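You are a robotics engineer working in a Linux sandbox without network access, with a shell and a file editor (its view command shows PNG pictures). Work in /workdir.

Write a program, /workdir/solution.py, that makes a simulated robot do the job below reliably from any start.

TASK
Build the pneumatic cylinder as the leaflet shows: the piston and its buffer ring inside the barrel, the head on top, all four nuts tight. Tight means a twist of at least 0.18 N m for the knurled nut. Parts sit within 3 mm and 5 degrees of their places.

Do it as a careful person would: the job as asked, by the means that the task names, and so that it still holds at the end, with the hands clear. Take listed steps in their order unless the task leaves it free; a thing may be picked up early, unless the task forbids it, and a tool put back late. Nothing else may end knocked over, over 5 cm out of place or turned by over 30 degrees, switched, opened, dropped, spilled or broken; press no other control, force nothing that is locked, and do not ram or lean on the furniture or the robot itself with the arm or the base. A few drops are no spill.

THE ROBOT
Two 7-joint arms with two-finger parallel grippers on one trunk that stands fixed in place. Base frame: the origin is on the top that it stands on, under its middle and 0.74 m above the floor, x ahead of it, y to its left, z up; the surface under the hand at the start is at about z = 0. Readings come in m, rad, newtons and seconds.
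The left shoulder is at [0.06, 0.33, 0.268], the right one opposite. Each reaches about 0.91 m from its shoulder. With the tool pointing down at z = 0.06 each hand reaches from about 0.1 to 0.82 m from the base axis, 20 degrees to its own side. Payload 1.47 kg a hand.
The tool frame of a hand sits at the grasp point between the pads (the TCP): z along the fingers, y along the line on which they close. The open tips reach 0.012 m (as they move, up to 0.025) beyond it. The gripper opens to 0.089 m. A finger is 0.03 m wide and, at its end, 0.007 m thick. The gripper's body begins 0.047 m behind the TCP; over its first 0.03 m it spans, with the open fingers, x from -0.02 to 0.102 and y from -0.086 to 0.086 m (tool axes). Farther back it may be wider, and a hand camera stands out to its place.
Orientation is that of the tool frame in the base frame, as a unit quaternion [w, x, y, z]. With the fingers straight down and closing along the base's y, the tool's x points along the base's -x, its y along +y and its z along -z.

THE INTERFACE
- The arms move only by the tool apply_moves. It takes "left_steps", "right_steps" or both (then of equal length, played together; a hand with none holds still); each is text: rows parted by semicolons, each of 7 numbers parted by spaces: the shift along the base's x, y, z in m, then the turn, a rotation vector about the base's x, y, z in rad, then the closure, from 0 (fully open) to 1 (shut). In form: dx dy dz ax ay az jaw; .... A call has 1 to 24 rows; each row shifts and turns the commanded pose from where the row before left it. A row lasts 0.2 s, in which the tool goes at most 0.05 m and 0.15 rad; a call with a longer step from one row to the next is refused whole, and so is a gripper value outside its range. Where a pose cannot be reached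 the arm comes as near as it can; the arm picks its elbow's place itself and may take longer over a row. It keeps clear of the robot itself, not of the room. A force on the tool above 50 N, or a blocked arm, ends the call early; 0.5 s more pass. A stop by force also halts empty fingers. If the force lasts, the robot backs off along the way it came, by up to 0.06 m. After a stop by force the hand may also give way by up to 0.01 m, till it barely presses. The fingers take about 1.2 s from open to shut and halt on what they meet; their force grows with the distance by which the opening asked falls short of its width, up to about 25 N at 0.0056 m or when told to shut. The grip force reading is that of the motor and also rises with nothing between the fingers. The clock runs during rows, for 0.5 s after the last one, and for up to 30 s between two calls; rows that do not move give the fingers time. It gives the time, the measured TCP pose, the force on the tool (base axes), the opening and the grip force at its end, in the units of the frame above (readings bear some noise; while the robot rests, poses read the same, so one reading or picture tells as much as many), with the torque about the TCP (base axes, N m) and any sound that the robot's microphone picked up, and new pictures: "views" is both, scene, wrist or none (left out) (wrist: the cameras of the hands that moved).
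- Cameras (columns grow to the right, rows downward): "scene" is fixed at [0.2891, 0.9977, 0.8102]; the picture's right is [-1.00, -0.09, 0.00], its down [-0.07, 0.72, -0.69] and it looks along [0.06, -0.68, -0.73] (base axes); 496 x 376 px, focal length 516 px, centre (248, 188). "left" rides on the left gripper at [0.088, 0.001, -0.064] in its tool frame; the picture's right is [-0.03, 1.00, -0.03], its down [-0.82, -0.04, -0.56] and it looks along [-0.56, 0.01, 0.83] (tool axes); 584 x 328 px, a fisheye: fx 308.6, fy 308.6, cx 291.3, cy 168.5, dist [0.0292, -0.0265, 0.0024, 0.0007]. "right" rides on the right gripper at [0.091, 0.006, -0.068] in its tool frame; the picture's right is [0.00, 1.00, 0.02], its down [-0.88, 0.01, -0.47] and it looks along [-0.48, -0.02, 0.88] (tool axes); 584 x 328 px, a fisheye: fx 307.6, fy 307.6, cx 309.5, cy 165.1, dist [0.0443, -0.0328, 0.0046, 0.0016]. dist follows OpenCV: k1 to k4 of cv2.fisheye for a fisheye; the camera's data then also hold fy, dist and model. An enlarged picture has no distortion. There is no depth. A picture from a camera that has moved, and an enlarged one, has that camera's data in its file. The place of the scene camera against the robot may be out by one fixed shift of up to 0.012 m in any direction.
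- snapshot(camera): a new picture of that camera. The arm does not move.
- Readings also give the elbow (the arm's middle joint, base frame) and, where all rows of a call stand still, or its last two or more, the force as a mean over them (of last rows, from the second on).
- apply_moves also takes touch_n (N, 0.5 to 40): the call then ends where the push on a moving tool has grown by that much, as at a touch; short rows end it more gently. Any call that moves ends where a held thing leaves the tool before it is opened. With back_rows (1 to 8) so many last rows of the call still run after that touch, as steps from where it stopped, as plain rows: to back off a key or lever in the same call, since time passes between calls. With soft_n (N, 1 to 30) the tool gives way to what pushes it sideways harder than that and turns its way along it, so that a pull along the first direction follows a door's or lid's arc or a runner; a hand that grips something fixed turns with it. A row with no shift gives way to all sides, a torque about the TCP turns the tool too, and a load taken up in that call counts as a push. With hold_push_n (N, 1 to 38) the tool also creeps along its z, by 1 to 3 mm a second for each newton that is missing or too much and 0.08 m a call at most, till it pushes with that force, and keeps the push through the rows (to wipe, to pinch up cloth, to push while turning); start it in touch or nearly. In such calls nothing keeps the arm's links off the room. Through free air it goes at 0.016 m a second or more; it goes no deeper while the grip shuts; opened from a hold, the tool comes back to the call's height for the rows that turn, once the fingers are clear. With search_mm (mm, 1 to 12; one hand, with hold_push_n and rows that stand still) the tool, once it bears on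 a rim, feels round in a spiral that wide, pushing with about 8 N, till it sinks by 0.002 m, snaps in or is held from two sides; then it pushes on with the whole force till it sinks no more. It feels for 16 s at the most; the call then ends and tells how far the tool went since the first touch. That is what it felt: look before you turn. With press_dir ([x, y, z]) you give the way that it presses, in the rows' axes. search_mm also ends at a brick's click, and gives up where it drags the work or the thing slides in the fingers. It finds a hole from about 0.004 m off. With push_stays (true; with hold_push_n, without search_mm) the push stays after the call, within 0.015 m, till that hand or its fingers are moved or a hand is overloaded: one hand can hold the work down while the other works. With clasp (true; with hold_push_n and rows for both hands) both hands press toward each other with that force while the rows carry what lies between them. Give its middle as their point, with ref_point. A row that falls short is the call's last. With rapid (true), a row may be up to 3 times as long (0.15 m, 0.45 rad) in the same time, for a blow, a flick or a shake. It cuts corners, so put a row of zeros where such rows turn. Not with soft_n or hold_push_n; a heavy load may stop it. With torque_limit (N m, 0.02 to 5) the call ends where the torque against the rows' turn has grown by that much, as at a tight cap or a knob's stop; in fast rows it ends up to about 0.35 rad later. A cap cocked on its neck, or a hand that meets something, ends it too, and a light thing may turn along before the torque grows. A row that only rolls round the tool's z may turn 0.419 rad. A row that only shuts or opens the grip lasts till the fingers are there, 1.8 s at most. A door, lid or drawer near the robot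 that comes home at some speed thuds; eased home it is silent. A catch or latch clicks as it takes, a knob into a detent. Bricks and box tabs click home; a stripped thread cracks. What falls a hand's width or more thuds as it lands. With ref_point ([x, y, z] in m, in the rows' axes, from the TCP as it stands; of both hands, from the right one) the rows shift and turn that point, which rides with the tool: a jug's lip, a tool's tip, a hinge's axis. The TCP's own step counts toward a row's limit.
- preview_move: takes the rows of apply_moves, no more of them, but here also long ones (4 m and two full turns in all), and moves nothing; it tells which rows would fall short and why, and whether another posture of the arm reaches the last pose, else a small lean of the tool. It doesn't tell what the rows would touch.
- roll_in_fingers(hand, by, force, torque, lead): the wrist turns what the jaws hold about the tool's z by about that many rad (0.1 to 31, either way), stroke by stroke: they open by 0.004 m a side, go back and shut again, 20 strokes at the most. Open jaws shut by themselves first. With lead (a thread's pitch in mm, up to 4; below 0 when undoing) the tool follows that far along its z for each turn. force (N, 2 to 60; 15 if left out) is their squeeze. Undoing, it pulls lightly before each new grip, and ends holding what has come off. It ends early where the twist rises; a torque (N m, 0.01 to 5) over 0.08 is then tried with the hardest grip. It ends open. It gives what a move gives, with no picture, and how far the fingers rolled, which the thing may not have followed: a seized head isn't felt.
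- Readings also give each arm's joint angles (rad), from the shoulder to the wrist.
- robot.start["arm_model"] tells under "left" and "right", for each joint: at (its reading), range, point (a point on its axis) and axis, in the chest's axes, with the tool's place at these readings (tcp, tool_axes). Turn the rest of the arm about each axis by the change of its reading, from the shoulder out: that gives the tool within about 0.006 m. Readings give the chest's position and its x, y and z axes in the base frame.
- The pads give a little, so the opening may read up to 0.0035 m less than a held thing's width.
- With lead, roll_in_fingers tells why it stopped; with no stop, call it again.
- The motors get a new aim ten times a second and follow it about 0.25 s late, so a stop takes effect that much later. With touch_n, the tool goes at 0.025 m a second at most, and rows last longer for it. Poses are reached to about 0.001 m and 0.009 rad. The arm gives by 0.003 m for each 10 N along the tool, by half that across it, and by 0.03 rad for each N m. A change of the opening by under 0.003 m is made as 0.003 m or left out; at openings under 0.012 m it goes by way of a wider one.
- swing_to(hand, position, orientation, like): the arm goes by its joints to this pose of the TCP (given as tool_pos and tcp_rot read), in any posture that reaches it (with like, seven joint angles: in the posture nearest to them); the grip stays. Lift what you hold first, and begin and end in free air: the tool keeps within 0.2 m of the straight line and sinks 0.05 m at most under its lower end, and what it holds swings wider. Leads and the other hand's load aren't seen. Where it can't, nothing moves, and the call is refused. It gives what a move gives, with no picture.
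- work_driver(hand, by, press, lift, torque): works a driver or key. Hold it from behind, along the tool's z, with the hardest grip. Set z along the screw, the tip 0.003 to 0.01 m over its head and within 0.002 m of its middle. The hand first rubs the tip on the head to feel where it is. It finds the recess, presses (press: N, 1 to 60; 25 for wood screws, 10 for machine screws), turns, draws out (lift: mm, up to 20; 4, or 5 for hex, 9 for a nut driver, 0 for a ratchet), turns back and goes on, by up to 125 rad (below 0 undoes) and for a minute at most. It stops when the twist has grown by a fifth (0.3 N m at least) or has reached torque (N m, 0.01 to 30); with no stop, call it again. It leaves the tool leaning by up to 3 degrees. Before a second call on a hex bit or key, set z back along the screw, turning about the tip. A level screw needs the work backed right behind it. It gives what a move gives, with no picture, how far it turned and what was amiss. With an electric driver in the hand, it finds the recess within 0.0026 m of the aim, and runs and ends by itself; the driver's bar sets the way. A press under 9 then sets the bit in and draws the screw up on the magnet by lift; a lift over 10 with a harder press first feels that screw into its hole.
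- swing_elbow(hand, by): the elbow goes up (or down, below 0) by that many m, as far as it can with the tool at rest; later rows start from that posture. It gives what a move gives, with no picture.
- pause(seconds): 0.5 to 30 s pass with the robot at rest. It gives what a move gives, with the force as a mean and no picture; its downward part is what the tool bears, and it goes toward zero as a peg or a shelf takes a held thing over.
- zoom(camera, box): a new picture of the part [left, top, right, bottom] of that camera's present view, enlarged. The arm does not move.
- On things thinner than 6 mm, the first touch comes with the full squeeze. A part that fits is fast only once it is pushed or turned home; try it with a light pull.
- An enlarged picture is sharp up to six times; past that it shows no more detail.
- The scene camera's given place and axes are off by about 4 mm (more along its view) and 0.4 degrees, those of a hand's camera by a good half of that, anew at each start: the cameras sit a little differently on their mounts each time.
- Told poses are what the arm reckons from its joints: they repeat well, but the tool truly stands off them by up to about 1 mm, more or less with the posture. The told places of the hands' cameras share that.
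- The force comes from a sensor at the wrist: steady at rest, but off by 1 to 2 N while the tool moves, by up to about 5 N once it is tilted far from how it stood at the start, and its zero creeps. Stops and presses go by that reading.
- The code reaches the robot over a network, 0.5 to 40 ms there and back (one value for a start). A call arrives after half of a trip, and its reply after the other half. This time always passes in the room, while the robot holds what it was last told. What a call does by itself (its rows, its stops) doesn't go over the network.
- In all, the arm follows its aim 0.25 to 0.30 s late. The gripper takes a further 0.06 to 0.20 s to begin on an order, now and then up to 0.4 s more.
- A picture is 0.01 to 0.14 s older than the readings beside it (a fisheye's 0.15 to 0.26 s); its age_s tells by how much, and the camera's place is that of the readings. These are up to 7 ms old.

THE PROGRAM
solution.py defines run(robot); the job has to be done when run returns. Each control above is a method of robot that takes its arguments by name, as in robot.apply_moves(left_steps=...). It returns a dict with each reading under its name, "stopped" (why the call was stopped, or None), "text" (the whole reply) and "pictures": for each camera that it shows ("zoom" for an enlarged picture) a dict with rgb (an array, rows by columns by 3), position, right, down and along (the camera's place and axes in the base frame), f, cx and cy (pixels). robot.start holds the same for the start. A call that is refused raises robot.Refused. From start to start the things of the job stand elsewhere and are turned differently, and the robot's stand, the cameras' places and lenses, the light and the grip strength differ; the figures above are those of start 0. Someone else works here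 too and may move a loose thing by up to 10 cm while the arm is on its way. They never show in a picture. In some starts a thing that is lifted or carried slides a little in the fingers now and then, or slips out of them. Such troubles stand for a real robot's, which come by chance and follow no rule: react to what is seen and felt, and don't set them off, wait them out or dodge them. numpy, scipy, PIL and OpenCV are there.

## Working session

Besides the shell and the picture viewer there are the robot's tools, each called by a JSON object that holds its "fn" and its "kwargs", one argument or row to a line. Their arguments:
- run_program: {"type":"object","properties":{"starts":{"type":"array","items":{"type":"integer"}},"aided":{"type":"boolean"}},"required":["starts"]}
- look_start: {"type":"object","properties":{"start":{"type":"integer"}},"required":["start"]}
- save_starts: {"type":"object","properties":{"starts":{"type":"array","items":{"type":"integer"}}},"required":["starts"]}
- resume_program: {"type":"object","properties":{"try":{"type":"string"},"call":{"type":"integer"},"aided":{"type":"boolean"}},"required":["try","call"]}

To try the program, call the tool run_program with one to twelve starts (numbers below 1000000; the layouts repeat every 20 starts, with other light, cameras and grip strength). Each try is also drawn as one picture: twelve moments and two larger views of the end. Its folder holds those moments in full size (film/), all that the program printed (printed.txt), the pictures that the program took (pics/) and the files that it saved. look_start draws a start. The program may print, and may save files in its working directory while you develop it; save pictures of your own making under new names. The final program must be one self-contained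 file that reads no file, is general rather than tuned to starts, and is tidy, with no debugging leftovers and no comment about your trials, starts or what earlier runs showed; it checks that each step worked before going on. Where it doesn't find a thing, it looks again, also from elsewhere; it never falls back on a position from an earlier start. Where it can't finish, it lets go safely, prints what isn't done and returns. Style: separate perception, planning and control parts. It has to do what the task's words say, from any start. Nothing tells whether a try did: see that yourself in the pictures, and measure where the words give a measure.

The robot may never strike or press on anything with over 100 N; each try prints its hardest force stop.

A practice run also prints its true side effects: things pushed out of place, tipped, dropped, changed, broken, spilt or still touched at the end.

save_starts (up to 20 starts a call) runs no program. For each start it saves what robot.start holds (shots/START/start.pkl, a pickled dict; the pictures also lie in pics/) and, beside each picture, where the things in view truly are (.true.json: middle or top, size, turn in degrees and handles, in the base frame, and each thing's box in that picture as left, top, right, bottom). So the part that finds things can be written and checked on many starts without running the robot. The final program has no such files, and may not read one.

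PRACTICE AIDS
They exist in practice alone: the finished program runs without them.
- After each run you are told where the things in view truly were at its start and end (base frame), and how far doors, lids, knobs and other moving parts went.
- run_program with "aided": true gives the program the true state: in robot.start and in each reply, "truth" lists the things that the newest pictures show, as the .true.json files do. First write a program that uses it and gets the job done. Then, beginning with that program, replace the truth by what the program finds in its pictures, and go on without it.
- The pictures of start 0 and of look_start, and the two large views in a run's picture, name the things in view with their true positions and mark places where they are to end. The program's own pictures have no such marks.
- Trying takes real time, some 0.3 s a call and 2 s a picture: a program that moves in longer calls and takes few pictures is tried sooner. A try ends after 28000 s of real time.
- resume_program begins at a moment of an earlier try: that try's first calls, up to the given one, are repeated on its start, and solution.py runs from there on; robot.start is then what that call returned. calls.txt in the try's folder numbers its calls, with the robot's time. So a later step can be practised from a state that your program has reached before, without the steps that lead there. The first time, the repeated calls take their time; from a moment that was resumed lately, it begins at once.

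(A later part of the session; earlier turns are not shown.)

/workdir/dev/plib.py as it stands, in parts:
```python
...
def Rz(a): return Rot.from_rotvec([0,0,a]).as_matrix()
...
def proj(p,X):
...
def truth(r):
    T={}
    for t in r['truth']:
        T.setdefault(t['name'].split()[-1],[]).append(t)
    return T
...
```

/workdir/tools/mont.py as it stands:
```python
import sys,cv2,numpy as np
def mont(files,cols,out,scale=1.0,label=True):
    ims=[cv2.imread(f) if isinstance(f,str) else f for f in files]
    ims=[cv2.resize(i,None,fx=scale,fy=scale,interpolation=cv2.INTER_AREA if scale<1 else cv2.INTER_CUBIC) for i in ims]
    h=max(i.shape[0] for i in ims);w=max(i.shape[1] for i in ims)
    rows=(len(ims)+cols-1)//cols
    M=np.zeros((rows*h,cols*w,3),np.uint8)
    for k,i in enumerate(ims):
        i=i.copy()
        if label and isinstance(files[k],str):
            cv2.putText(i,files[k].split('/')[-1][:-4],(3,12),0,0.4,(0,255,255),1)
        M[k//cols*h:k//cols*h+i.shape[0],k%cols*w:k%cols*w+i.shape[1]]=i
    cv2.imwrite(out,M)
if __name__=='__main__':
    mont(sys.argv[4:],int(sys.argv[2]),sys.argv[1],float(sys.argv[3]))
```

View /tmp/m.png

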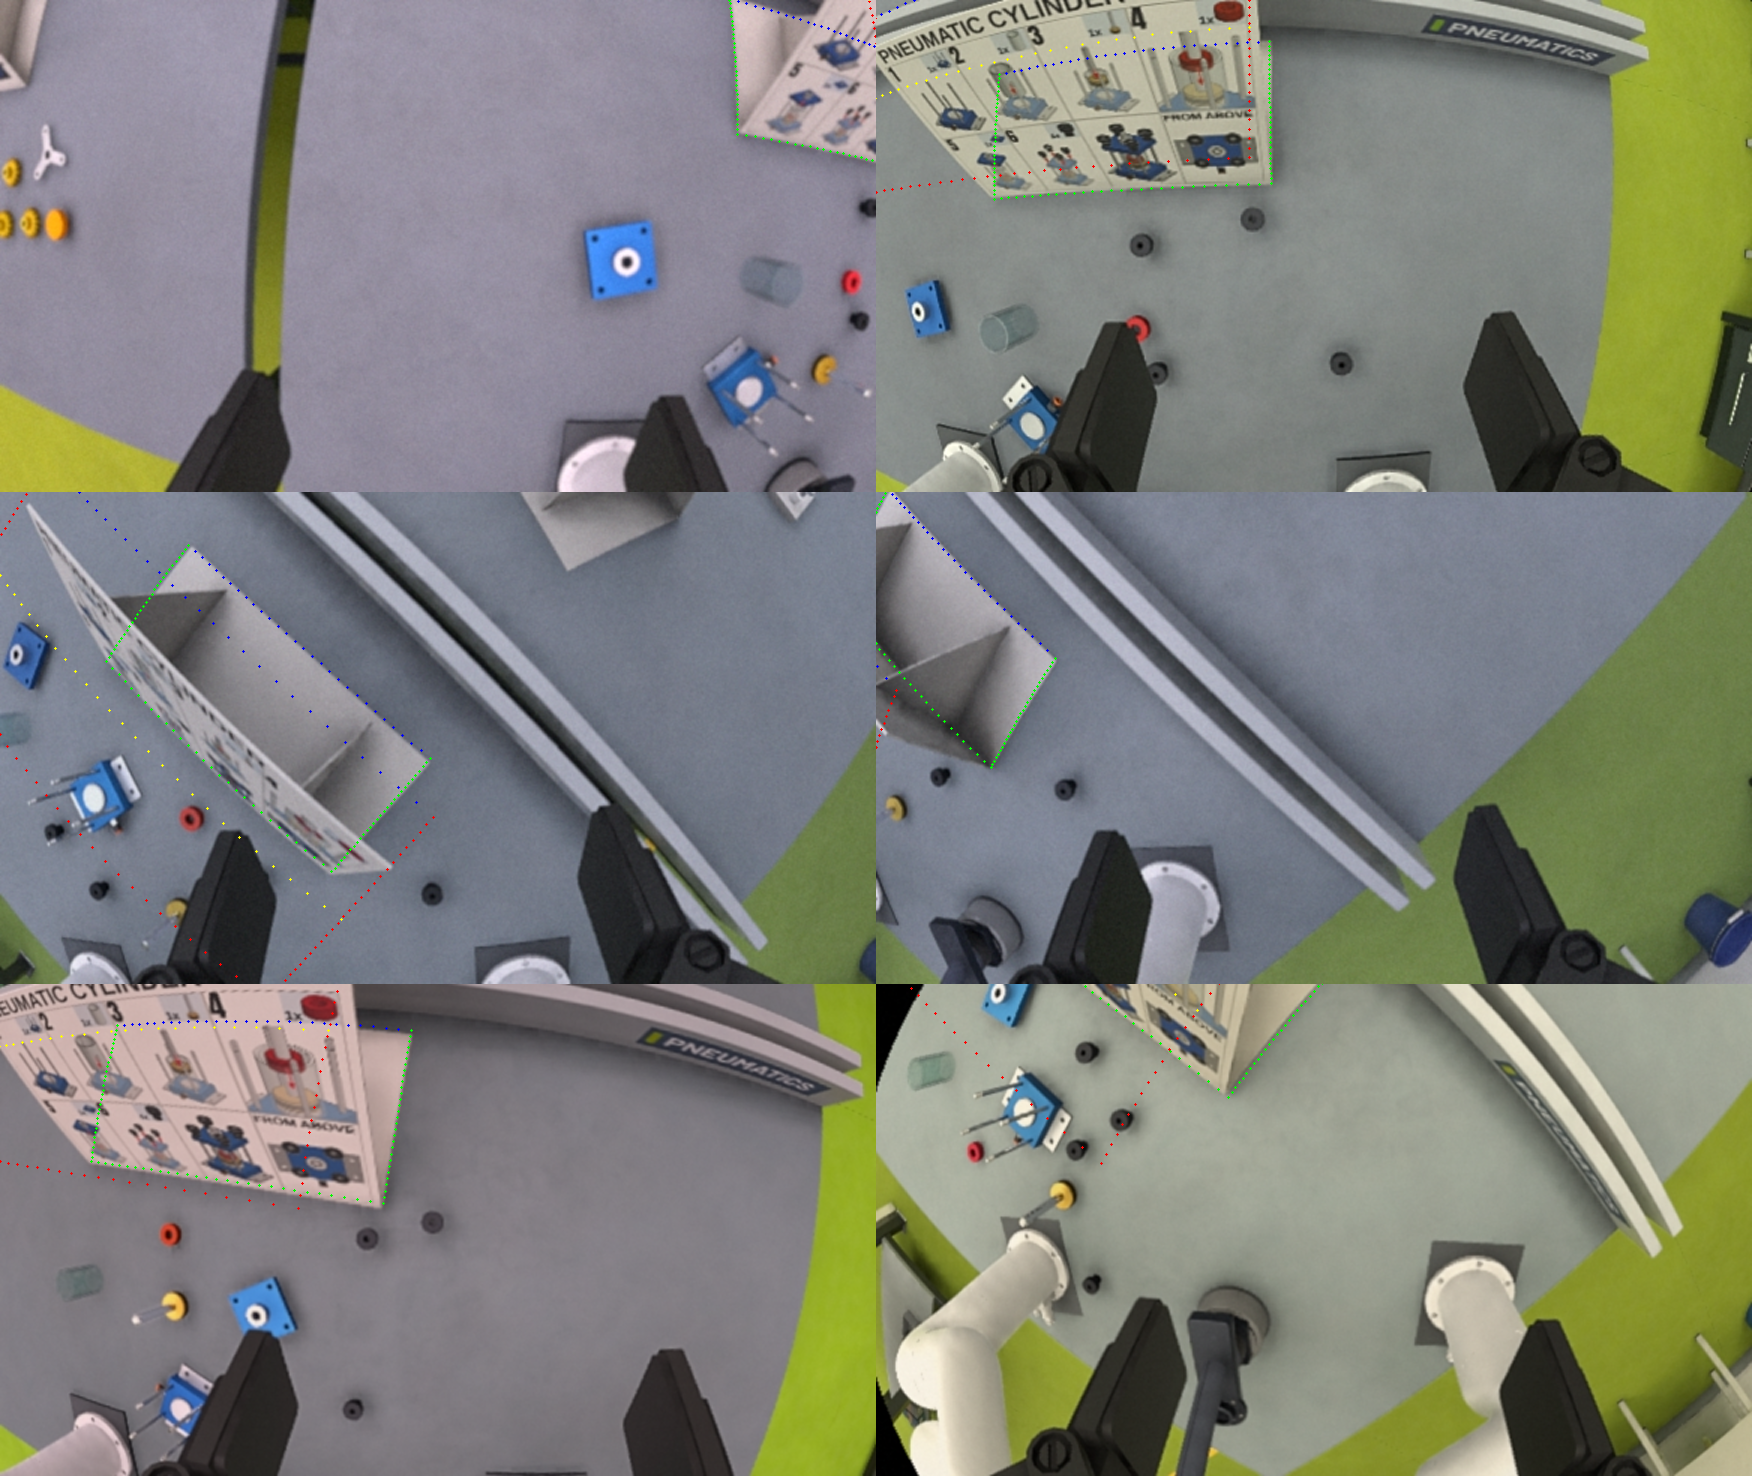

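```bash
mkdir -p /workdir/dev/src && cd /workdir/dev/src && cat > a_geometry.py <<'E'
"""Builds the pneumatic cylinder: barrel, piston, buffer ring, head and four tight nuts.

The file has five parts: geometry and models, perception, planning, control, and the job.
Lengths are in metres and angles in radians, except in the part drawings (millimetres).
"""
import itertools
from functools import cached_property, lru_cache

import cv2
import numpy as np
from scipy.spatial.transform import Rotation

# ======================================================================================
# Geometry
# ======================================================================================

MM = 1e-3
X, Y, Z = np.eye(3)


def rotation(vector):
    return cv2.Rodrigues(np.asarray(vector, float))[0]


def rotation_vector(matrix):
    return Rotation.from_matrix(matrix).as_rotvec()


def norm(vectors):
    return np.sqrt(np.square(vectors).sum(-1))


def unit(vectors):
    return vectors / np.maximum(norm(vectors), 1e-12)[..., None]


def wrap(angle, period=2 * np.pi):
    return (angle + period / 2) % period - period / 2


def bearing(vector):
    return np.arctan2(vector[..., 1], vector[..., 0])


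def level(angle):
    """The horizontal unit vector with this bearing."""
    return np.stack([np.cos(angle), np.sin(angle), 0 * angle], -1)


def swing(source, target):
    """The shortest rotation that takes one unit vector to another."""
    axis = np.cross(source, target)
    return rotation(unit(axis) * np.arctan2(norm(axis), source @ target))


class Pose:
    """A rigid placement; calling it maps points from its frame to the parent frame."""

    def __init__(self, p=(0, 0, 0), R=None):
        self.p = np.asarray(p, float)
        self.R = np.eye(3) if R is None else R

    def __call__(self, points):
        return np.asarray(points) @ self.R.T + self.p

    def __matmul__(self, other):
        return Pose(self(other.p), self.R @ other.R)

    def local(self, points):
        return (points - self.p) @ self.R

    def inverse(self):
        return Pose(-self.p @ self.R, self.R.T)

    def shifted(self, offset):
        return Pose(self.p + offset, self.R)

    def turned(self, matrix, pivot):
        return Pose(pivot + matrix @ (self.p - pivot), matrix @ self.R)

    @property
    def axis(self):
        return self.R[:, 2]


def slab_span(origin, rays, half):
    """Where rays enter and leave the space between two parallel planes."""
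    inverse = 1 / np.where(abs(rays) < 1e-9, 1e-9, rays)
    return -origin * inverse - half * abs(inverse), -origin * inverse + half * abs(inverse)


def tube_span(origin, rays, radius):
    """Where rays enter and leave an endless cylinder round the z axis."""
    square = np.maximum(rays[:, 0] ** 2 + rays[:, 1] ** 2, 1e-12)
    middle = -(rays[:, :2] @ origin[:2]) / square
    spread = middle ** 2 - (origin[:2] @ origin[:2] - radius ** 2) / square
    half = np.sign(spread) * np.sqrt(abs(spread))
    return middle - half, middle + half


class Solid:
    """A box, or a cylinder along its own z that may have a bore."""

    def __init__(self, pose, half, paint=None, is_round=False, bore=0.0):
        self.pose, self.half = pose, np.asarray(half, float)
        self.paint, self.is_round, self.bore = paint, is_round, bore

    def placed(self, pose, scale=1.0):
        return Solid(pose @ Pose(self.pose.p * scale, self.pose.R), self.half * scale,
                     self.paint, self.is_round, self.bore * scale)

    def distance(self, points):
        """Signed distance of points from the surface, with the bore filled in."""
        local = self.pose.local(points)
        if self.is_round:
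            excess = np.stack([np.hypot(local[..., 0], local[..., 1]), abs(local[..., 2])], -1)
            excess = excess - self.half[1:]
        else:
            excess = abs(local) - self.half
        return norm(np.maximum(excess, 0)) + np.minimum(excess.max(-1), 0)

    def hit(self, eye, rays):
        """The rays that meet the solid, how far they go, and how much the surface faces up.

        The wall of the bore is given as facing down, since little light gets there.
        """
        origin, rays = self.pose.local(eye), rays @ self.pose.R
        spans = [slab_span(origin[2], rays[:, 2], self.half[2])]
        if self.is_round:
            spans.append(tube_span(origin, rays, self.half[0]))
        else:
            spans += [slab_span(origin[k], rays[:, k], self.half[k]) for k in (1, 0)]
        entries, exits = np.array(spans).transpose(1, 0, 2)
        near, far = entries.max(0), exits.min(0)
        index = np.flatnonzero((near < far) & (near > 0))
        near, far, rays, face = near[index], far[index], rays[index], entries[:, index].argmax(0)
        up = self.pose.R[2]
        facing = -np.sign(rays[np.arange(len(index)), 2 - face]) * up[2 - face]
        if self.is_round:
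            radial = (origin[:2] + near[:, None] * rays[:, :2]) / self.half[0]
            facing = np.where(face == 0, facing, radial @ up[:2])
        if self.bore:
            opens, closes = tube_span(origin, rays, self.bore)
            within = (opens < near) & (near < closes)
            near, facing = np.where(within, closes, near), np.where(within, -1.0, facing)
        solid = near < far
        return index[solid], near[solid], facing[solid]

    def outline(self, eye, spacing):
        """Points along the edges and the contour as seen from the eye, with their tangents."""
        curves, lines = [], []
        if self.is_round:
            for radius, end in itertools.product(filter(None, (self.half[0], self.bore)), (-1, 1)):
                count = int(np.clip(2 * np.pi * radius / spacing, 12, 80))
                angles = np.arange(count) * 2 * np.pi / count
                curves.append((radius * level(angles) + end * self.half[2] * Z,
                               level(angles + np.pi / 2)))
            origin = self.pose.local(eye)
            if norm(origin[:2]) > self.half[0]:
                graze = np.arccos(self.half[0] / norm(origin[:2]))
                lines = [(self.half[0] * level(bearing(origin) + side * graze), 2)
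                         for side in (-1, 1)]
        else:
            lines = [(np.insert(signs, k, 0) * self.half, k)
                     for k in range(3) for signs in itertools.product((-1, 1), repeat=2)]
        for middle, k in lines:
            count = int(min(2 * self.half[k] / spacing + 0.5, 40))
            along = np.tile(np.eye(3)[k], (count, 1))
            steps = (2 * np.arange(count) + 1 - count) / max(count, 1) * self.half[k]
            curves.append((middle + along * steps[:, None], along))
        points, tangents = (np.concatenate(column) for column in zip(*curves))
        return self.pose(points), tangents @ self.pose.R.T

    def surface(self, spacing):
        """Points spread over the outer surface."""
        axes = [np.linspace(-1, 1, int(np.ceil(2 * half / spacing)) + 1) for half in self.half]
        if self.is_round:
            axes[:2] = [np.linspace(-1, 1, max(len(axes[0]), 4) | 1)] * 2
        grid = np.stack(np.meshgrid(*axes), -1).reshape(-1, 3)
        grid = grid[abs(grid).max(1) == 1]
        if self.is_round:
            grid[:, :2] = unit(grid[:, :2]) * abs(grid[:, :2]).max(1, keepdims=True)
        return self.pose(grid * self.half)


def box(xs, ys, zs, paint=None):
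    """A box between the given bounds, in millimetres."""
    low, high = np.sort([xs, ys, zs]).T * MM
    return Solid(Pose((low + high) / 2), (high - low) / 2, paint)


def disc(radius, zs, paint=None, bore=0.0, at=(0, 0)):
    """An upright cylinder between two heights, in millimetres."""
    return Solid(Pose(np.array([*at, np.mean(zs)]) * MM),
                 np.array([radius, radius, np.ptp(zs) / 2]) * MM, paint, True, bore * MM)


def strut(start, end, radius, paint=None):
    """A cylinder between two points, in metres."""
    start, end = np.asarray(start, float), np.asarray(end, float)
    axis = unit(end - start) * (1 if end[2] >= start[2] else -1)
    return Solid(Pose((start + end) / 2, swing(Z, axis)), (radius, radius, norm(end - start) / 2),
                 paint, True)


E
cat > /workdir/dev/stats.py <<'E'
import sys,glob,pickle;sys.path.insert(0,'/workdir/dev')
from plib import *
files=sorted(glob.glob('/workdir/runs/01[24]_start*/pics.pkl'))
from collections import defaultdict
D=defaultdict(list)
for f in files:
    P=pickle.load(open(f,'rb'));T=truth(P)
    for k in('left0','left1','left2','right0','right1','right2'):
        p=P[k];im=cv2.GaussianBlur(p['rgb'],(0,0),.8).astype(float);bg=cv2.medianBlur(p['rgb'],101).astype(float)
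        for n,ts in T.items():
            for t in ts:
                c=np.array(t['centre']);z=t['foot_top_z'];R=Rz(np.radians(t['yaw']));v=(p['position']-c)*[1,1,0];v/=np.linalg.norm(v)
                pts={'nut':{'nut':[*(c+v*.008)[:2],z[1]]},'ring':{'ring':[*(c+v*.011)[:2],z[1]]},'barrel':{'barrel':c+v*.02},'piston':{'brass':[*(c+v*.013)[:2],z[0]+.016]},
                 'head':{'head':[*(c+v*.027)[:2],z[0]+.017],'gland':[*(c+v*.01)[:2],z[1]]},'leaflet':{'paper':c+R@(np.array([0,-.47,-.46])*t['size'])},'base':{'block':[*(c+R@[0,.009,0]+R@[.028,0,0])[:2],z[0]+.022],'flange':[*(c+R@[0,.009,0]+R@[.048,0,0]*np.sign(R[:,0]@v))[:2],z[0]+.005]}}.get(n,{})
                for m,Xp in pts.items():
                    u,w=proj(p,np.array(Xp))[0].astype(int)
                    if 20<u<564 and 5<w<200: D[m].append(im[w,u]/bg[w,u] if m!='paper' else im[w,u]/bg[250,292])
for m,v in D.items():
    v=np.array(v);f=np.stack([v.mean(1),v[:,0]-v[:,2],v[:,1]-(v[:,0]+v[:,2])/2],1)
    print(m,len(v),np.round(np.median(v,0),2),'|',*[np.round(np.percentile(f[:,i],[20,50,80]),2) for i in range(3)])
E
cd /workdir; python3 dev/stats.py
cat > /tmp/a.py <<'E'
import sys,glob;sys.path.insert(0,'/workdir/dev')
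from meas import *
ims=[]
for f in sorted(glob.glob('/workdir/runs/01[24]_start*/pics.pkl')):
    P=pickle.load(open(f,'rb'));T=truth(P)
    if 'barrel' not in T: continue
    for k in('left0','left1','left2','right0','right1','right2'):
        p=P[k];u,v=proj(p,np.array(T['barrel'][0]['centre']))[0]
        if 10<u<574 and 10<v<318:
            im=cv2.getRectSubPix(np.ascontiguousarray(p['rgb'][...,::-1]),(80,80),(u,v));ims.append(im)
mont(ims,12,'/tmp/m.png',1.8)
E
python3 /tmp/a.py
```

```text
barrel 44 [0.76 0.83 0.81] | [0.77 0.8  0.84] [-0.06 -0.05 -0.04] [0.02 0.03 0.04]
ring 51 [1.25 0.45 0.42] | [0.6  0.73 0.83] [0.65 0.89 1.03] [-0.47 -0.38 -0.32]
nut 181 [0.37 0.36 0.37] | [0.3  0.36 0.45] [-0.01 -0.    0.01] [-0.02 -0.01 -0.  ]
paper 62 [1.34 1.24 1.17] | [1.09 1.25 1.42] [0.13 0.18 0.21] [-0.03 -0.    0.01]
block 44 [0.5  0.89 1.3 ] | [0.72 0.92 1.01] [-0.91 -0.77 -0.61] [-0.07 -0.02  0.02]
flange 45 [1.51 1.46 1.4 ] | [1.2  1.47 1.66] [0.03 0.11 0.18] [-0.05 -0.02  0.01]
brass 35 [1.64 1.32 0.59] | [0.98 1.21 1.33] [0.85 0.98 1.1 ] [0.1  0.18 0.28]
head 45 [0.49 0.92 1.37] | [0.85 0.93 1.02] [-1.05 -0.89 -0.74] [-0.03  0.    0.04]
gland 42 [1.53 1.44 1.38] | [1.07 1.45 1.61] [-0.04  0.08  0.19] [-0.04 -0.01  0.04]
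```

View /tmp/m.png

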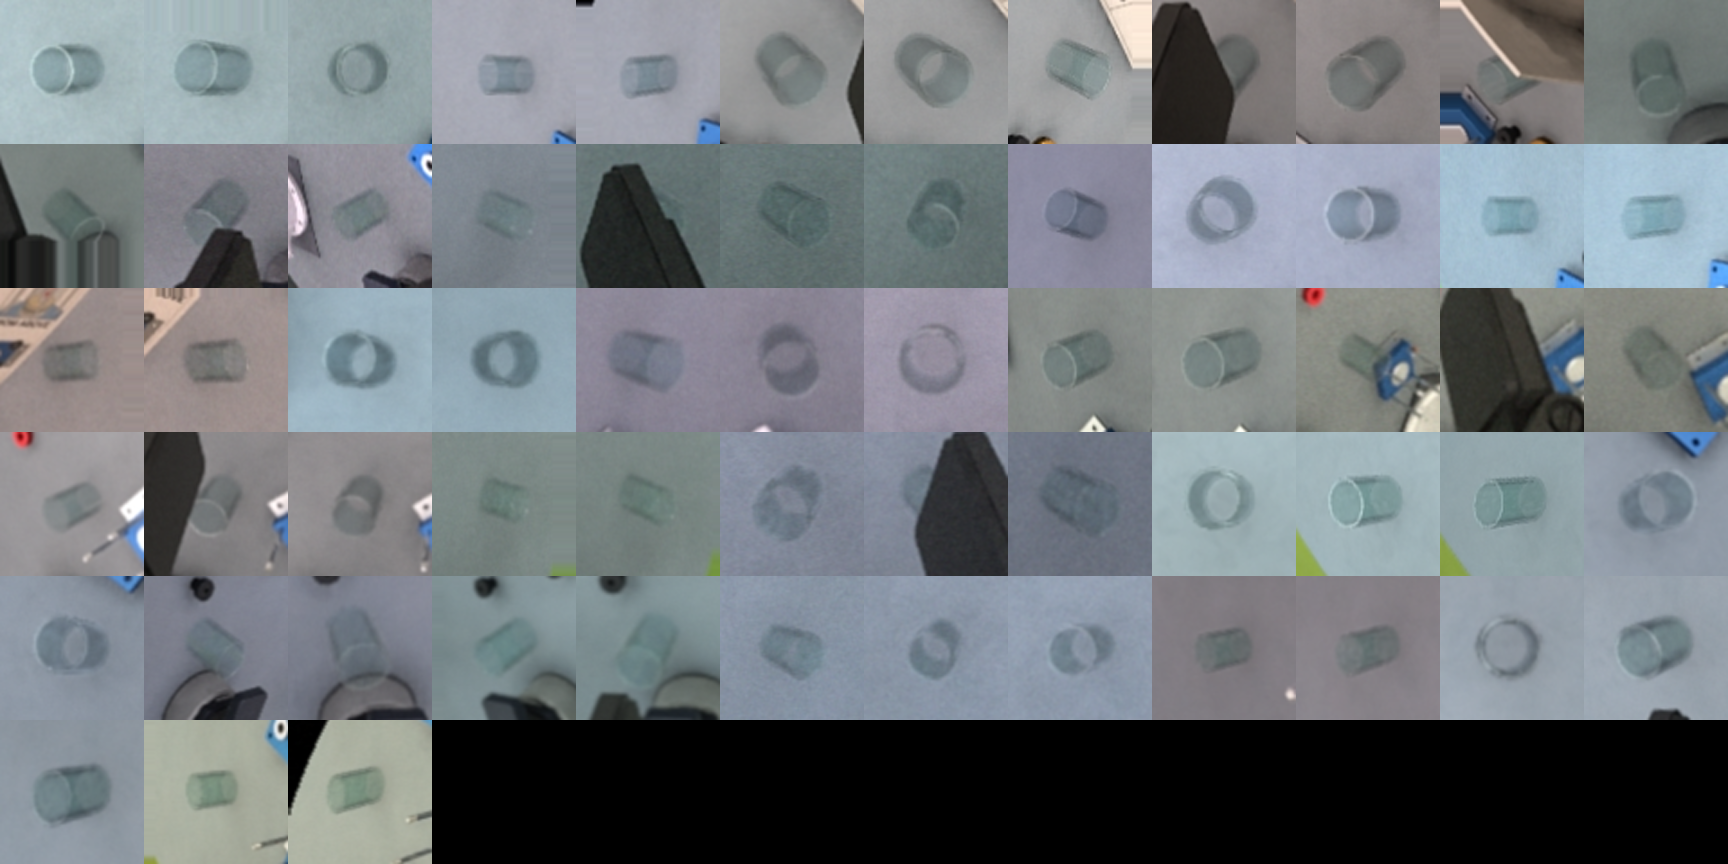

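```bash
cd /workdir/dev/src && cat > b_models.py <<'E'
# ======================================================================================
# Models of the parts, the bench and the robot
# ======================================================================================

# A paint is a colour facing up and a colour facing sideways, as multiples of the bench's RGB.
BLUE = np.array([[0.50, 0.92, 1.35], [0.32, 0.52, 0.78]])
BRASS = np.array([[1.70, 1.38, 0.60], [0.95, 0.70, 0.32]])
RED = np.array([[1.30, 0.45, 0.40], [0.95, 0.30, 0.25]])
BLACK = np.array([[0.40, 0.40, 0.40], [0.28, 0.28, 0.28]])
METAL = np.array([[1.60, 1.52, 1.45], [0.85, 0.85, 0.85]])
BEVEL = np.array([[0.95, 0.92, 0.88], [0.85, 0.85, 0.85]])
PAPER = np.array([[1.34, 1.24, 1.17], [1.30, 1.20, 1.13]])
GLASS = np.array([[0.70, 0.88, 0.84], [0.40, 0.58, 0.53]])
GLASS_COVER = 0.4

CORNERS = np.array([(1, 1), (-1, 1), (-1, -1), (1, -1)])
ROD_PLACES = 27.0 * CORNERS
ROD_TOP = 111.3

# The parts at nominal size, each upright with its foot at the origin.
SHAPES = {
    "base": [box((-36, 36), (-36, 36), (0, 22), BLUE),
             box((-58, 58), (-29.7, 29.7), (0, 5), METAL),
             box((-8, 8), (-55, 55), (3, 19)),
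             disc(19.6, (22, 26), BEVEL), disc(17.6, (26, 28), METAL),
             *[disc(3.5, (5, 5.02), BLACK, at=place) for place in CORNERS * (48, 18)],
             *[disc(3, (22, ROD_TOP - 1), BEVEL, at=place) for place in ROD_PLACES],
             *[disc(2, (ROD_TOP - 1, ROD_TOP), METAL, at=place) for place in ROD_PLACES]],
    "barrel": [disc(24, (0, 70), GLASS, bore=20.5)],
    "piston": [disc(19.6, (0, 5), BRASS), disc(19.6, (5, 11), BLACK),
               disc(19.6, (11, 14.8), BRASS[[1, 1]]), disc(18.3, (14.8, 16), BRASS),
               disc(6, (16, 102), BEVEL), disc(4, (102, 104), METAL)],
    "ring": [disc(15, (0.6, 13.4), RED, bore=6.6)],
    "head": [disc(19.6, (0, 5)), box((-36, 36), (-36, 36), (5, 17), BLUE),
             *[disc(3.7, (17, 17.02), BLACK * 0.6, at=place) for place in ROD_PLACES],
             disc(14, (17, 30), np.array([BEVEL[0], BLUE[0] * 0.85]), bore=6.5),
             disc(13, (30, 31), METAL, bore=6.8)],
    "nut": [disc(8, (0, 14), BLACK, bore=3.4), disc(12.8, (14, 24.6), BLACK, bore=3.6)],
    "leaflet": [box((-210, 210), (0, 192), (0, 3), PAPER),
                box((-210, 210), (0, 3), (0, 292), PAPER).placed(Pose(R=rotation(-0.436 * X))),
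                *[box((x - 2, x + 2), (y, y + 40), (0, top))
                  for x in (-147, 147) for y, top in ((110, 200), (150, 110))]],
}
# The bench's back rail, in the leaflet's frame.
RAIL = box((-900, 900), (230, 700), (0, 120))
# The stand between the arms, and the arms' columns, in the base frame.
TRUNK = [disc(52, (0, 55)), box((-95, 75), (-32, 32), (55, 110)),
         strut((0, 0, 0.1), (-0.2, 0, 0.7), 0.028),
         *[solid for y in (330, -330) for solid in (
             disc(64, (0, 15), at=(60, y)), disc(52, (15, 190), at=(60, y)),
             box((-20, 140), (y - 72, y + 72), (-9, 1)))]]
SIDES = {"left": 1, "right": -1}
SHOULDERS = {hand: np.array([0.06, 0.33 * side, 0.268]) for hand, side in SIDES.items()}
UPPER_ARM, FOREARM, HAND_LENGTH, WRIST_OFFSET = 0.2977, 0.351, 0.247, 0.076
FULL_GAP = 0.089


@lru_cache(None)
def hull(kind):
    return np.concatenate([solid.surface(0.012) for solid in SHAPES[kind]])


class Thing:
    """One of the SHAPES, at a pose and a scale."""

    def __init__(self, kind, pose, scale):
        self.kind, self.pose, self.scale = kind, pose, scale

    def at(self, pose):
        return Thing(self.kind, pose, self.scale)

    def resting_on(self, height):
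        return self.at(self.pose.shifted((height - self.points[:, 2].min()) * Z))

    def point(self, x=0.0, y=0.0, z=0.0):
        """A point of the part's drawing, in the frame that the part stands in."""
        return self.pose(np.array([x, y, z]) * MM * self.scale)

    @cached_property
    def solids(self):
        return [solid.placed(self.pose, self.scale) for solid in SHAPES[self.kind]]

    @cached_property
    def points(self):
        return self.pose(hull(self.kind) * self.scale)

    @cached_property
    def centre(self):
        return self.pose((hull(self.kind).min(0) + hull(self.kind).max(0)) / 2 * self.scale)

    @cached_property
    def radius(self):
        return norm(self.points - self.centre).max()

    @property
    def upright(self):
        return self.pose.axis[2] > 0.95


def solids_of(things):
    return [solid for thing in things for solid in thing.solids]


def fingertip(gap):
    """How far the tips reach beyond the TCP; the fingers swing on parallel links."""
    return np.sqrt(0.055 ** 2 - (0.0355 - (FULL_GAP - gap) / 2) ** 2) - 0.030


def finger_solids(gap):
    """Boxes round both fingers and their links, in the tool frame."""
    tip, inner = fingertip(gap) / MM, gap / 2 / MM
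    return [box((-half, half), (side * (inner + near), side * min(inner + far, 87)),
                (tip - top, tip - foot))
            for side in (1, -1) for half, near, far, top, foot in (
                (16.5, 0, 7, 42, 0), (9.5, 7, 13, 42, 4), (14, 1, 20, 56, 35),
                (13, 10, 32, 65, 44 + 0.16 * inner), (8, 20, 50, 95, 52 + 0.4 * inner))]


def hand_solids(gap):
    """The whole gripper with its camera and the last link of the arm, in the tool frame."""
    return finger_solids(gap) + [
        box((-25, 34), (-52, 52), (-80, -46)), box((-38, 41), (-52, 52), (-175, -80)),
        box((-57, -38), (-25, 25), (-118, -78)), disc(40, (-275, -175)),
        box((78, 114), (-20, 20), (-100, -61)), strut((0.04, 0, -0.12), (0.085, 0, -0.088), 0.008)]


def pad_solids(gap):
    """The exact outline of the fingers' ends, with their rounded corners, in the tool frame."""
    tip, inner = fingertip(gap) / MM, gap / 2 / MM
    solids = []
    for side, (half, near, far, short, corner) in itertools.product((1, -1), PADS):
        ys, end = (side * (inner + near), side * (inner + far)), tip - short
        solids += [box((-half, half), ys, (tip - 36, end - corner), BLACK[[1, 1]]),
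                   box((corner - half, half - corner), ys, (tip - 36, end), BLACK[[1, 1]])]
        solids += [strut(*[np.array([x, y, end - corner]) * MM for y in ys], corner * MM,
                         BLACK[[1, 1]]) for x in (corner - half, half - corner)]
    return solids


PADS = [[15, 0, 2, 1, 4], [16, 2, 6, 0, 5]]


def arm_joints(hand, places, axes):
    """Roughly where the elbow and the wrist are, for tool places and tool axes."""
    shoulder = SHOULDERS[hand]
    flange = places - HAND_LENGTH * axes
    outward = level(bearing(flange - shoulder))
    wrist = flange - WRIST_OFFSET * unit(outward - (outward * axes).sum(-1, keepdims=True) * axes)
    span = np.clip(norm(wrist - shoulder), 0.06, UPPER_ARM + FOREARM - MM)[..., None]
    line = unit(wrist - shoulder)
    along = (span ** 2 + UPPER_ARM ** 2 - FOREARM ** 2) / (2 * span)
    above = unit(np.cross(line, np.cross(Z, outward)))
    return shoulder + along * line + np.sqrt(UPPER_ARM ** 2 - along ** 2) * above, wrist


def link_solids(hand, pose):
    elbow, wrist = arm_joints(hand, pose.p, pose.axis)
    chain = [SHOULDERS[hand] - 0.1 * Z, SHOULDERS[hand], elbow, wrist, pose(-HAND_LENGTH * Z)]
    return [strut(start - 0.04 * unit(end - start), end + 0.04 * unit(end - start), radius)
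            for start, end, radius in zip(chain, chain[1:], (0.085, 0.075, 0.07, 0.05))]


E
cat > c_vision.py <<'E'
# ======================================================================================
# Perception
# ======================================================================================

# Brightness and two colour differences; colour counts for more, as shading doesn't change it.
FEATURES = np.array([[1 / 3, 1 / 3, 1 / 3], [1.2, 0, -1.2], [-0.75, 1.5, -0.75]], np.float32)
TINTS = ("blue", "red", "brass", "dark", "bright", "glass")


def ramp(values, zero, one):
    return np.clip((values - zero) / (one - zero), 0, 1)


def chroma(colour):
    """Logarithms of red over green and of blue over green."""
    red, green, blue = np.moveaxis(np.log(colour + 0.05), -1, 0)
    return red - green, blue - green


def tints(colour):
    """How well colours, relative to the bench's, fit each of the TINTS."""
    red, blue = chroma(colour)
    light = colour.mean(-1)
    grey = ramp(np.hypot(red, blue), 0.35, 0.2)
    return np.stack([
        ramp(blue - red, 0.25, 0.55),
        ramp(red + 0.5 * np.minimum(blue, 0), 0.3, 0.55),
        ramp(-blue, 0.25, 0.5) * ramp(red, 0.0, 0.08) * ramp(red, 0.7, 0.5),
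        ramp(light, 0.7, 0.5) * grey,
        ramp(light, 1.1, 1.4) * grey * 0.7,
        ramp(-red, 0.02, 0.06) * ramp(-red, 0.25, 0.15) * ramp(abs(blue + 0.02), 0.1, 0.05)
        * ramp(light, 0.45, 0.6)], -1).astype(np.float32)


def render(eye, rays, solids):
    """Depth and expected colour along rays; the colour is NaN where the paint isn't known."""
    depth, colour = np.full(len(rays), np.inf), np.ones((len(rays), 3))
    for solid in sorted(solids, key=lambda solid: solid.paint is GLASS):
        offset = solid.pose.p - eye
        clear = offset @ offset - solid.half @ solid.half
        aimed = np.flatnonzero(rays @ offset > (np.sqrt(clear) if clear > 0 else -np.inf))
        if not len(aimed):
            continue
        index, reach, facing = solid.hit(eye, rays[aimed])
        front = reach < depth[aimed[index]]
        index, reach, facing = aimed[index[front]], reach[front], facing[front, None]
        shade = np.nan
        if solid.paint is not None:
            lit, dim = solid.paint
            shade = dim + np.where(facing > 0, lit - dim, -0.5 * dim) * facing ** 2
        if solid.paint is GLASS:
            colour[index] += GLASS_COVER * (np.maximum(shade, dim) - colour[index])
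        else:
            depth[index], colour[index] = reach, shade
    return depth, colour


def sample(image, pixels):
    """Interpolated values of an image at a 2D array of pixel positions; zero outside."""
    values = cv2.remap(image, (pixels - 0.5).astype(np.float32), None, cv2.INTER_LINEAR)
    return values.reshape(pixels.shape[:2] + image.shape[2:])


class Camera:
    """A pinhole or fisheye camera whose pose has the axes right, down and along."""

    def __init__(self, data, pose):
        self.pose, self.focal = pose, data["f"]
        self.middle = np.array([data["cx"], data["cy"]])
        self.size = np.array(data["rgb"].shape[1::-1])
        self.distortion = data.get("dist")

    def bend(self, angle):
        if self.distortion is None:
            return np.tan(np.minimum(angle, 1.5))
        return angle * np.polyval([*self.distortion[::-1], 1], np.minimum(angle, 1.5) ** 2)

    def project(self, points):
        local = self.pose.local(points)
        angle = np.arctan2(norm(local[..., :2]), local[..., 2])
        return self.middle + self.focal * unit(local[..., :2]) * self.bend(angle)[..., None]

    def rays(self, pixels):
        offset = (pixels - self.middle) / self.focal
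        table = np.linspace(0, 1.4, 300)
        angle = np.interp(norm(offset), self.bend(table), table)[..., None]
        return np.concatenate([unit(offset) * np.sin(angle), np.cos(angle)], -1) @ self.pose.R.T

    def frames(self, points, border=3):
        pixels = self.project(points)
        return ((pixels > border) & (pixels < self.size - border)).all(-1)


def told_pose(data):
    left, _, right = np.linalg.svd(np.stack([data["right"], data["down"], data["along"]], 1))
    return Pose(data["position"], left @ right)


class Picture(Camera):
    """A picture, with the solids of the robot that may stand in its way."""

    def __init__(self, data, pose, robot_solids):
        super().__init__(data, pose)
        self.rgb, self.robot_solids = data["rgb"], robot_solids
        self.blurred = {}

    def open_share(self, solids, stride=4):
        """An image that is 1 where none of the solids, nor the robot, is in view, else 0."""
        columns, rows = self.size // stride
        pixels = (np.stack(np.meshgrid(np.arange(columns), np.arange(rows)), -1) + 0.5) * stride
        depth, _ = render(self.pose.p, self.rays(pixels).reshape(-1, 3), solids + self.robot_solids)
        free = cv2.erode(np.isinf(depth).reshape(rows, columns).astype(np.float32), None)
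        return cv2.resize(free, tuple(map(int, self.size)))

    @cached_property
    def colour(self):
        """The picture divided by the colour of the bench, which is its commonest grey."""
        rgb = cv2.GaussianBlur(self.rgb.astype(np.float32), (0, 0), 0.8)
        logs = np.log(rgb[::5, ::5][self.open_share([], 8)[::5, ::5] > 0.5] + 1)
        greys = logs[(np.ptp(logs, axis=1) < 0.42) & (logs.mean(1) > 4.0)]
        if len(greys) < 50:
            return rgb / 130
        spread = np.column_stack([greys.mean(1) / 0.25, np.diff(greys, axis=1) / 0.03])
        trials = spread[::len(spread) // 50]
        near = norm(spread - trials[:, None]) < 1
        coolness = 0.03 * trials[:, 1:].sum(1)
        return rgb / np.exp(greys[near[np.argmax(near.sum(1) * np.exp(10 * coolness))]].mean(0))

    @cached_property
    def tints(self):
        return tints(cv2.GaussianBlur(self.colour, (0, 0), 0.8))

    def features(self, blur):
        if blur not in self.blurred:
            image = self.colour @ FEATURES.T
            self.blurred[blur] = cv2.GaussianBlur(image, (0, 0), blur) if blur else image
        return self.blurred[blur]


class EdgeMatch:
    """The visible edges of some solids, each matched to the nearest fitting step in a picture."""

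    def __init__(self, picture, solids, others, reach):
        eye = picture.pose.p
        extent = max(norm(solid.half) for solid in solids)
        outlines = [solid.outline(eye, extent / 18) for solid in solids if solid.paint is not None]
        points, tangents = (np.concatenate(column) for column in zip(*outlines))
        across = unit(np.cross(points - eye, tangents)) * 0.15 * MM
        depth, colour = render(eye, unit(np.concatenate([points + across, points - across]) - eye),
                               solids + others + picture.robot_solids)
        steps = np.subtract(*np.split(colour, 2)) @ FEATURES.T
        keep = ((np.maximum(*np.split(depth, 2)) > norm(points - eye) - MM)
                & (norm(np.nan_to_num(steps)) > 0.08) & picture.frames(points))
        self.eye, self.points = eye, points[keep]
        self.pixel = norm(solids[0].pose.p - eye) / picture.focal
        self.worth = np.minimum(norm(steps[keep]) / 0.4, 1)
        self.normals, self.strength = np.zeros((0, 3)), np.zeros(0)
        if keep.any():
            pixels, self.strength = self.search(picture, tangents[keep], across[keep], steps[keep],
                                                max(reach / self.pixel, 2.5))
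            self.normals = unit(np.cross(picture.rays(pixels), tangents[keep]))

    def search(self, picture, tangents, across, steps, reach):
        pixels = picture.project(self.points)
        along = unit(picture.project(self.points + 0.1 * MM * tangents) - pixels)
        normal = along[:, ::-1] * (1, -1)
        normal *= np.sign(((picture.project(self.points + across) - pixels) * normal).sum(1))[:, None]
        pitch = max(reach / 10, 0.5)
        half = int(reach / pitch) + 1
        offsets = np.arange(-half - 3, half + 4) * pitch
        line = pixels[:, None] + normal[:, None] * offsets[:, None]
        image = picture.features(int(pitch))
        profile = sum(sample(image, line + along[:, None] * k * (pitch + 1)) for k in (-1, 0, 1)) / 3
        profile = (profile * (steps / np.square(steps).sum(1)[:, None])[:, None]).sum(2)
        rise = (profile[:, 6:] + profile[:, 5:-1] - profile[:, 1:-5] - profile[:, :-6]) / 2
        before, here, after, offsets = rise[:, :-2], rise[:, 1:-1], rise[:, 2:], offsets[4:-4]
        strength = ramp(here, 0.08, 0.4) * ramp(here, 5, 3) * (here >= before) * (here > after)
        best = np.arange(len(pixels)), np.argmax(
            strength * np.sqrt(np.clip(here, 0, 1)) * np.exp(-0.5 * (offsets / reach) ** 2), 1)
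        shift = (after - before)[best] / np.maximum(2 * (2 * here - before - after)[best], 1e-6)
        found = offsets[best[1]] + pitch * np.clip(shift, -0.5, 0.5)
        return pixels + normal * found[:, None], strength[best]

    @property
    def misses(self):
        return ((self.points - self.eye) * self.normals).sum(1)

    @property
    def support(self):
        return self.worth @ (self.strength * ramp(abs(self.misses) / (0.3 * MM + self.pixel), 1.6, 0.8))


def freedom(shift, turn=(0, 0, 0), grow=0.0, axes=None):
    """The expected size of a fit's shifts and turns along the axes, and of its growth."""
    matrix = np.diag([*shift, *turn, grow])
    if axes is not None:
        matrix[:3], matrix[3:6] = axes @ matrix[:3], axes @ matrix[3:6]
    return matrix


def align(shape, pose, scale, pivot, pictures, others, play, reaches):
    """Fits a shape to the edges in the pictures.

    Gives its pose, its scale and the share of its edges that the pictures bear out.
    """
    total = np.zeros(7)
    for reach in reaches:
        solids = [solid.placed(pose, scale) for solid in shape]
        matches = [EdgeMatch(picture, solids, others, reach) for picture in pictures]
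        points, normals, misses, weights, noise = (np.concatenate(column) for column in zip(*[
            (match.points, match.normals, match.misses, match.strength * match.worth,
             np.full(len(match.points), max(reach / 5, 0.4 * match.pixel))) for match in matches]))
        slopes = np.column_stack([normals, np.cross(points - pivot, normals),
                                  ((points - pose.p) * normals).sum(1)]) @ play
        change = np.zeros(7)
        for _ in range(6):
            trust = 0.3 * weights / (noise ** 2 + (misses + slopes @ change) ** 2)
            change = -np.linalg.solve(slopes.T * trust @ slopes + np.eye(7),
                                      slopes.T @ (trust * misses) + total)
        total, move = total + change, play @ change
        pose = pose.turned(rotation(move[3:6]), pivot).shifted(move[:3])
        scale, pivot = scale * (1 + move[6]), pivot + move[:3]
    worth = sum(match.worth.sum() for match in matches)
    return pose, scale, sum(match.support for match in matches) / (worth + 5)


def refine(thing, pictures, others, play, reach=0.004, pivot=None):
    """The thing fitted to the pictures from a close guess, and how good the fit is."""
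    pose, scale, quality = align(SHAPES[thing.kind], thing.pose, thing.scale,
                                 thing.centre if pivot is None else pivot, pictures, others, play,
                                 [*np.geomspace(reach, 0.8 * MM, 4), 0.8 * MM])
    return Thing(thing.kind, pose, scale), quality


E
cat > /workdir/dev/load.py <<'E'
import sys,glob,pickle,time,types
sys.path.insert(0,'/workdir/tools')
from mont import mont
for _f in sorted(glob.glob('/workdir/dev/src/*.py')): exec(compile(open(_f).read(),_f,'exec'),globals())
np.set_printoptions(precision=3,suppress=True,linewidth=170)
def truth(r):
    T={}
    for t in r['truth']: T.setdefault(t['name'].split()[-1],[]).append(t)
    return T
def mkpic(p,corr=None):
    tool=Pose(p['tp'],p['tR']);pose=told_pose(p)
    if corr is not None: pose=pose@corr
    rs=[s.placed(tool) for s in finger_solids(p['gap'])]+TRUNK
    for h,(tp,tR,q) in p.get('both',{}).items():
        rs+=link_solids(h,Pose(tp,tR))
        if h!=p['hand']: rs+=[s.placed(Pose(tp,tR)) for s in hand_solids(.089)]
    q=Picture(p,pose,rs);q.tool=tool;q.gap=p['gap'];return q
def draw(pic,solids,others=[],k=1,reach=.001,im=None):
    if im is None: im=cv2.resize(np.ascontiguousarray(pic.rgb[...,::-1]),None,fx=k,fy=k,interpolation=cv2.INTER_CUBIC)
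    m=EdgeMatch(pic,solids,others,reach)
    good=m.strength*ramp(abs(m.misses)/(.3*MM+m.pixel),1.6,.8)
    for (u,v),g in zip(pic.project(m.points)*k-.5,good): cv2.circle(im,(int(u*16),int(v*16)),14,(0,255,0) if g>.5 else (0,0,255),-1,cv2.LINE_AA,4)
    return im
E
cat > /workdir/dev/ba.py <<'E'
from load import *
from scipy.optimize import least_squares
out={};ims=[]
for f in sorted(glob.glob('/workdir/runs/014_start*/pics.pkl')):
    P=pickle.load(open(f,'rb'));t=truth(P)['base'][0]
    for h in SIDES:
        ks=[k for k in P if k.startswith(h+'base')]
        if not ks: continue
        s=t['size'][0]/.116;R=rotation(Z*np.radians(t['yaw']))
        p0=np.array([*t['centre'][:2],t['foot_top_z'][0]])+R@[0,.009,0]
        x=np.array([*p0,np.radians(t['yaw']),s,0,0,0,0,0,0,0,0.]);pics=[mkpic(P[k]) for k in ks];told=[p.pose for p in pics]
        def th(x): return Thing('base',Pose(x[:3],rotation([*x[11:13],0])@rotation(Z*x[3])),x[4])
        def co(x): return Pose(x[5:8],rotation(x[8:11]))
        t0=time.time()
        for reach in(.008,.005,.003,.0015,.0008,.0008):
            b=th(x)
            for p,q in zip(pics,told): p.pose=q@co(x)
            M=[EdgeMatch(p,b.solids,[],reach) for p in pics]
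            D=[(b.pose.local(m.points)/b.scale,m.normals@p.pose.R,np.sqrt(m.strength*m.worth)) for m,p in zip(M,pics)]
            def res(x):
                b=th(x)
                return np.concatenate([((q@co(x)).local(b.pose(L*b.scale))*n).sum(1)*w for (L,n,w),q in zip(D,told)]+[x[5:]*.03])*1e3
            r=least_squares(res,x,loss='cauchy',f_scale=reach*200,x_scale=1e-3);x=r.x
        per=[refine(th(x),[p],[],freedom((.005,.005,0),(0,0,.05)),.002) for p in pics]
        print(f[-12:-9],h,'med %.3f'%np.median(abs(r.fun)),'pos',x[:3]*1e3,'s %.4f'%x[4],'cam',x[5:11]*1e3,'tilt',x[11:]*1e3,'z0',t['foot_top_z'][0])
        print('     per view dev',np.round([norm(a.pose.p-x[:3])*1e3 for a,q in per],2),np.round([q for a,q in per],2))
        out[f,h]=x[5:11]
        if len(ims)<6: ims.append(draw(pics[len(ims)],th(x).solids))
pickle.dump(out,open('/workdir/dev/ba.pkl','wb'));mont(ims,3,'/tmp/m.png')
E
cd /workdir/dev && time python3 ba.py
```

```text
101 left med 0.088 pos [192.569  97.618  -1.503] s 1.0214 cam [ 1.986  2.184  1.304  0.836 -0.602  4.42 ] tilt [0.997 0.993] z0 -0.002
     per view dev [0.1  0.04 0.07 0.19 0.13 0.11 0.06 0.17] [0.83 0.81 0.81 0.82 0.77 0.81 0.87 0.81]
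101 right med 0.110 pos [193.046  97.991  -1.761] s 1.0222 cam [ 1.181 -0.076  0.516 -1.644 -0.682  2.1  ] tilt [1.121 0.56 ] z0 -0.002
     per view dev [0.27 0.05 0.2  0.29 0.12 0.17 0.07 0.17] [0.78 0.81 0.8  0.74 0.83 0.82 0.8  0.75]Traceback (most recent call last):
  File "/workdir/dev/ba.py", line 18, in <module>
    M=[EdgeMatch(p,b.solids,[],reach) for p in pics]
       ~~~~~~~~~^^^^^^^^^^^^^^^^^^^^^
  File "/workdir/dev/src/c_vision.py", line 146, in __init__
    outlines = [solid.outline(eye, extent / 18) for solid in solids if solid.paint is not None]
                ~~~~~~~~~~~~~^^^^^^^^^^^^^^^^^^
  File "/workdir/dev/src/a_geometry.py", line 168, in outline
    along = np.tile(np.eye(3)[k], (count, 1))
    c = c.reshape(-1, n).repeat(nrep, 0)
ValueError: negative dimensions are not allowed

real	0m4.455s
user	0m6.470s
sys	0m0.183s
```

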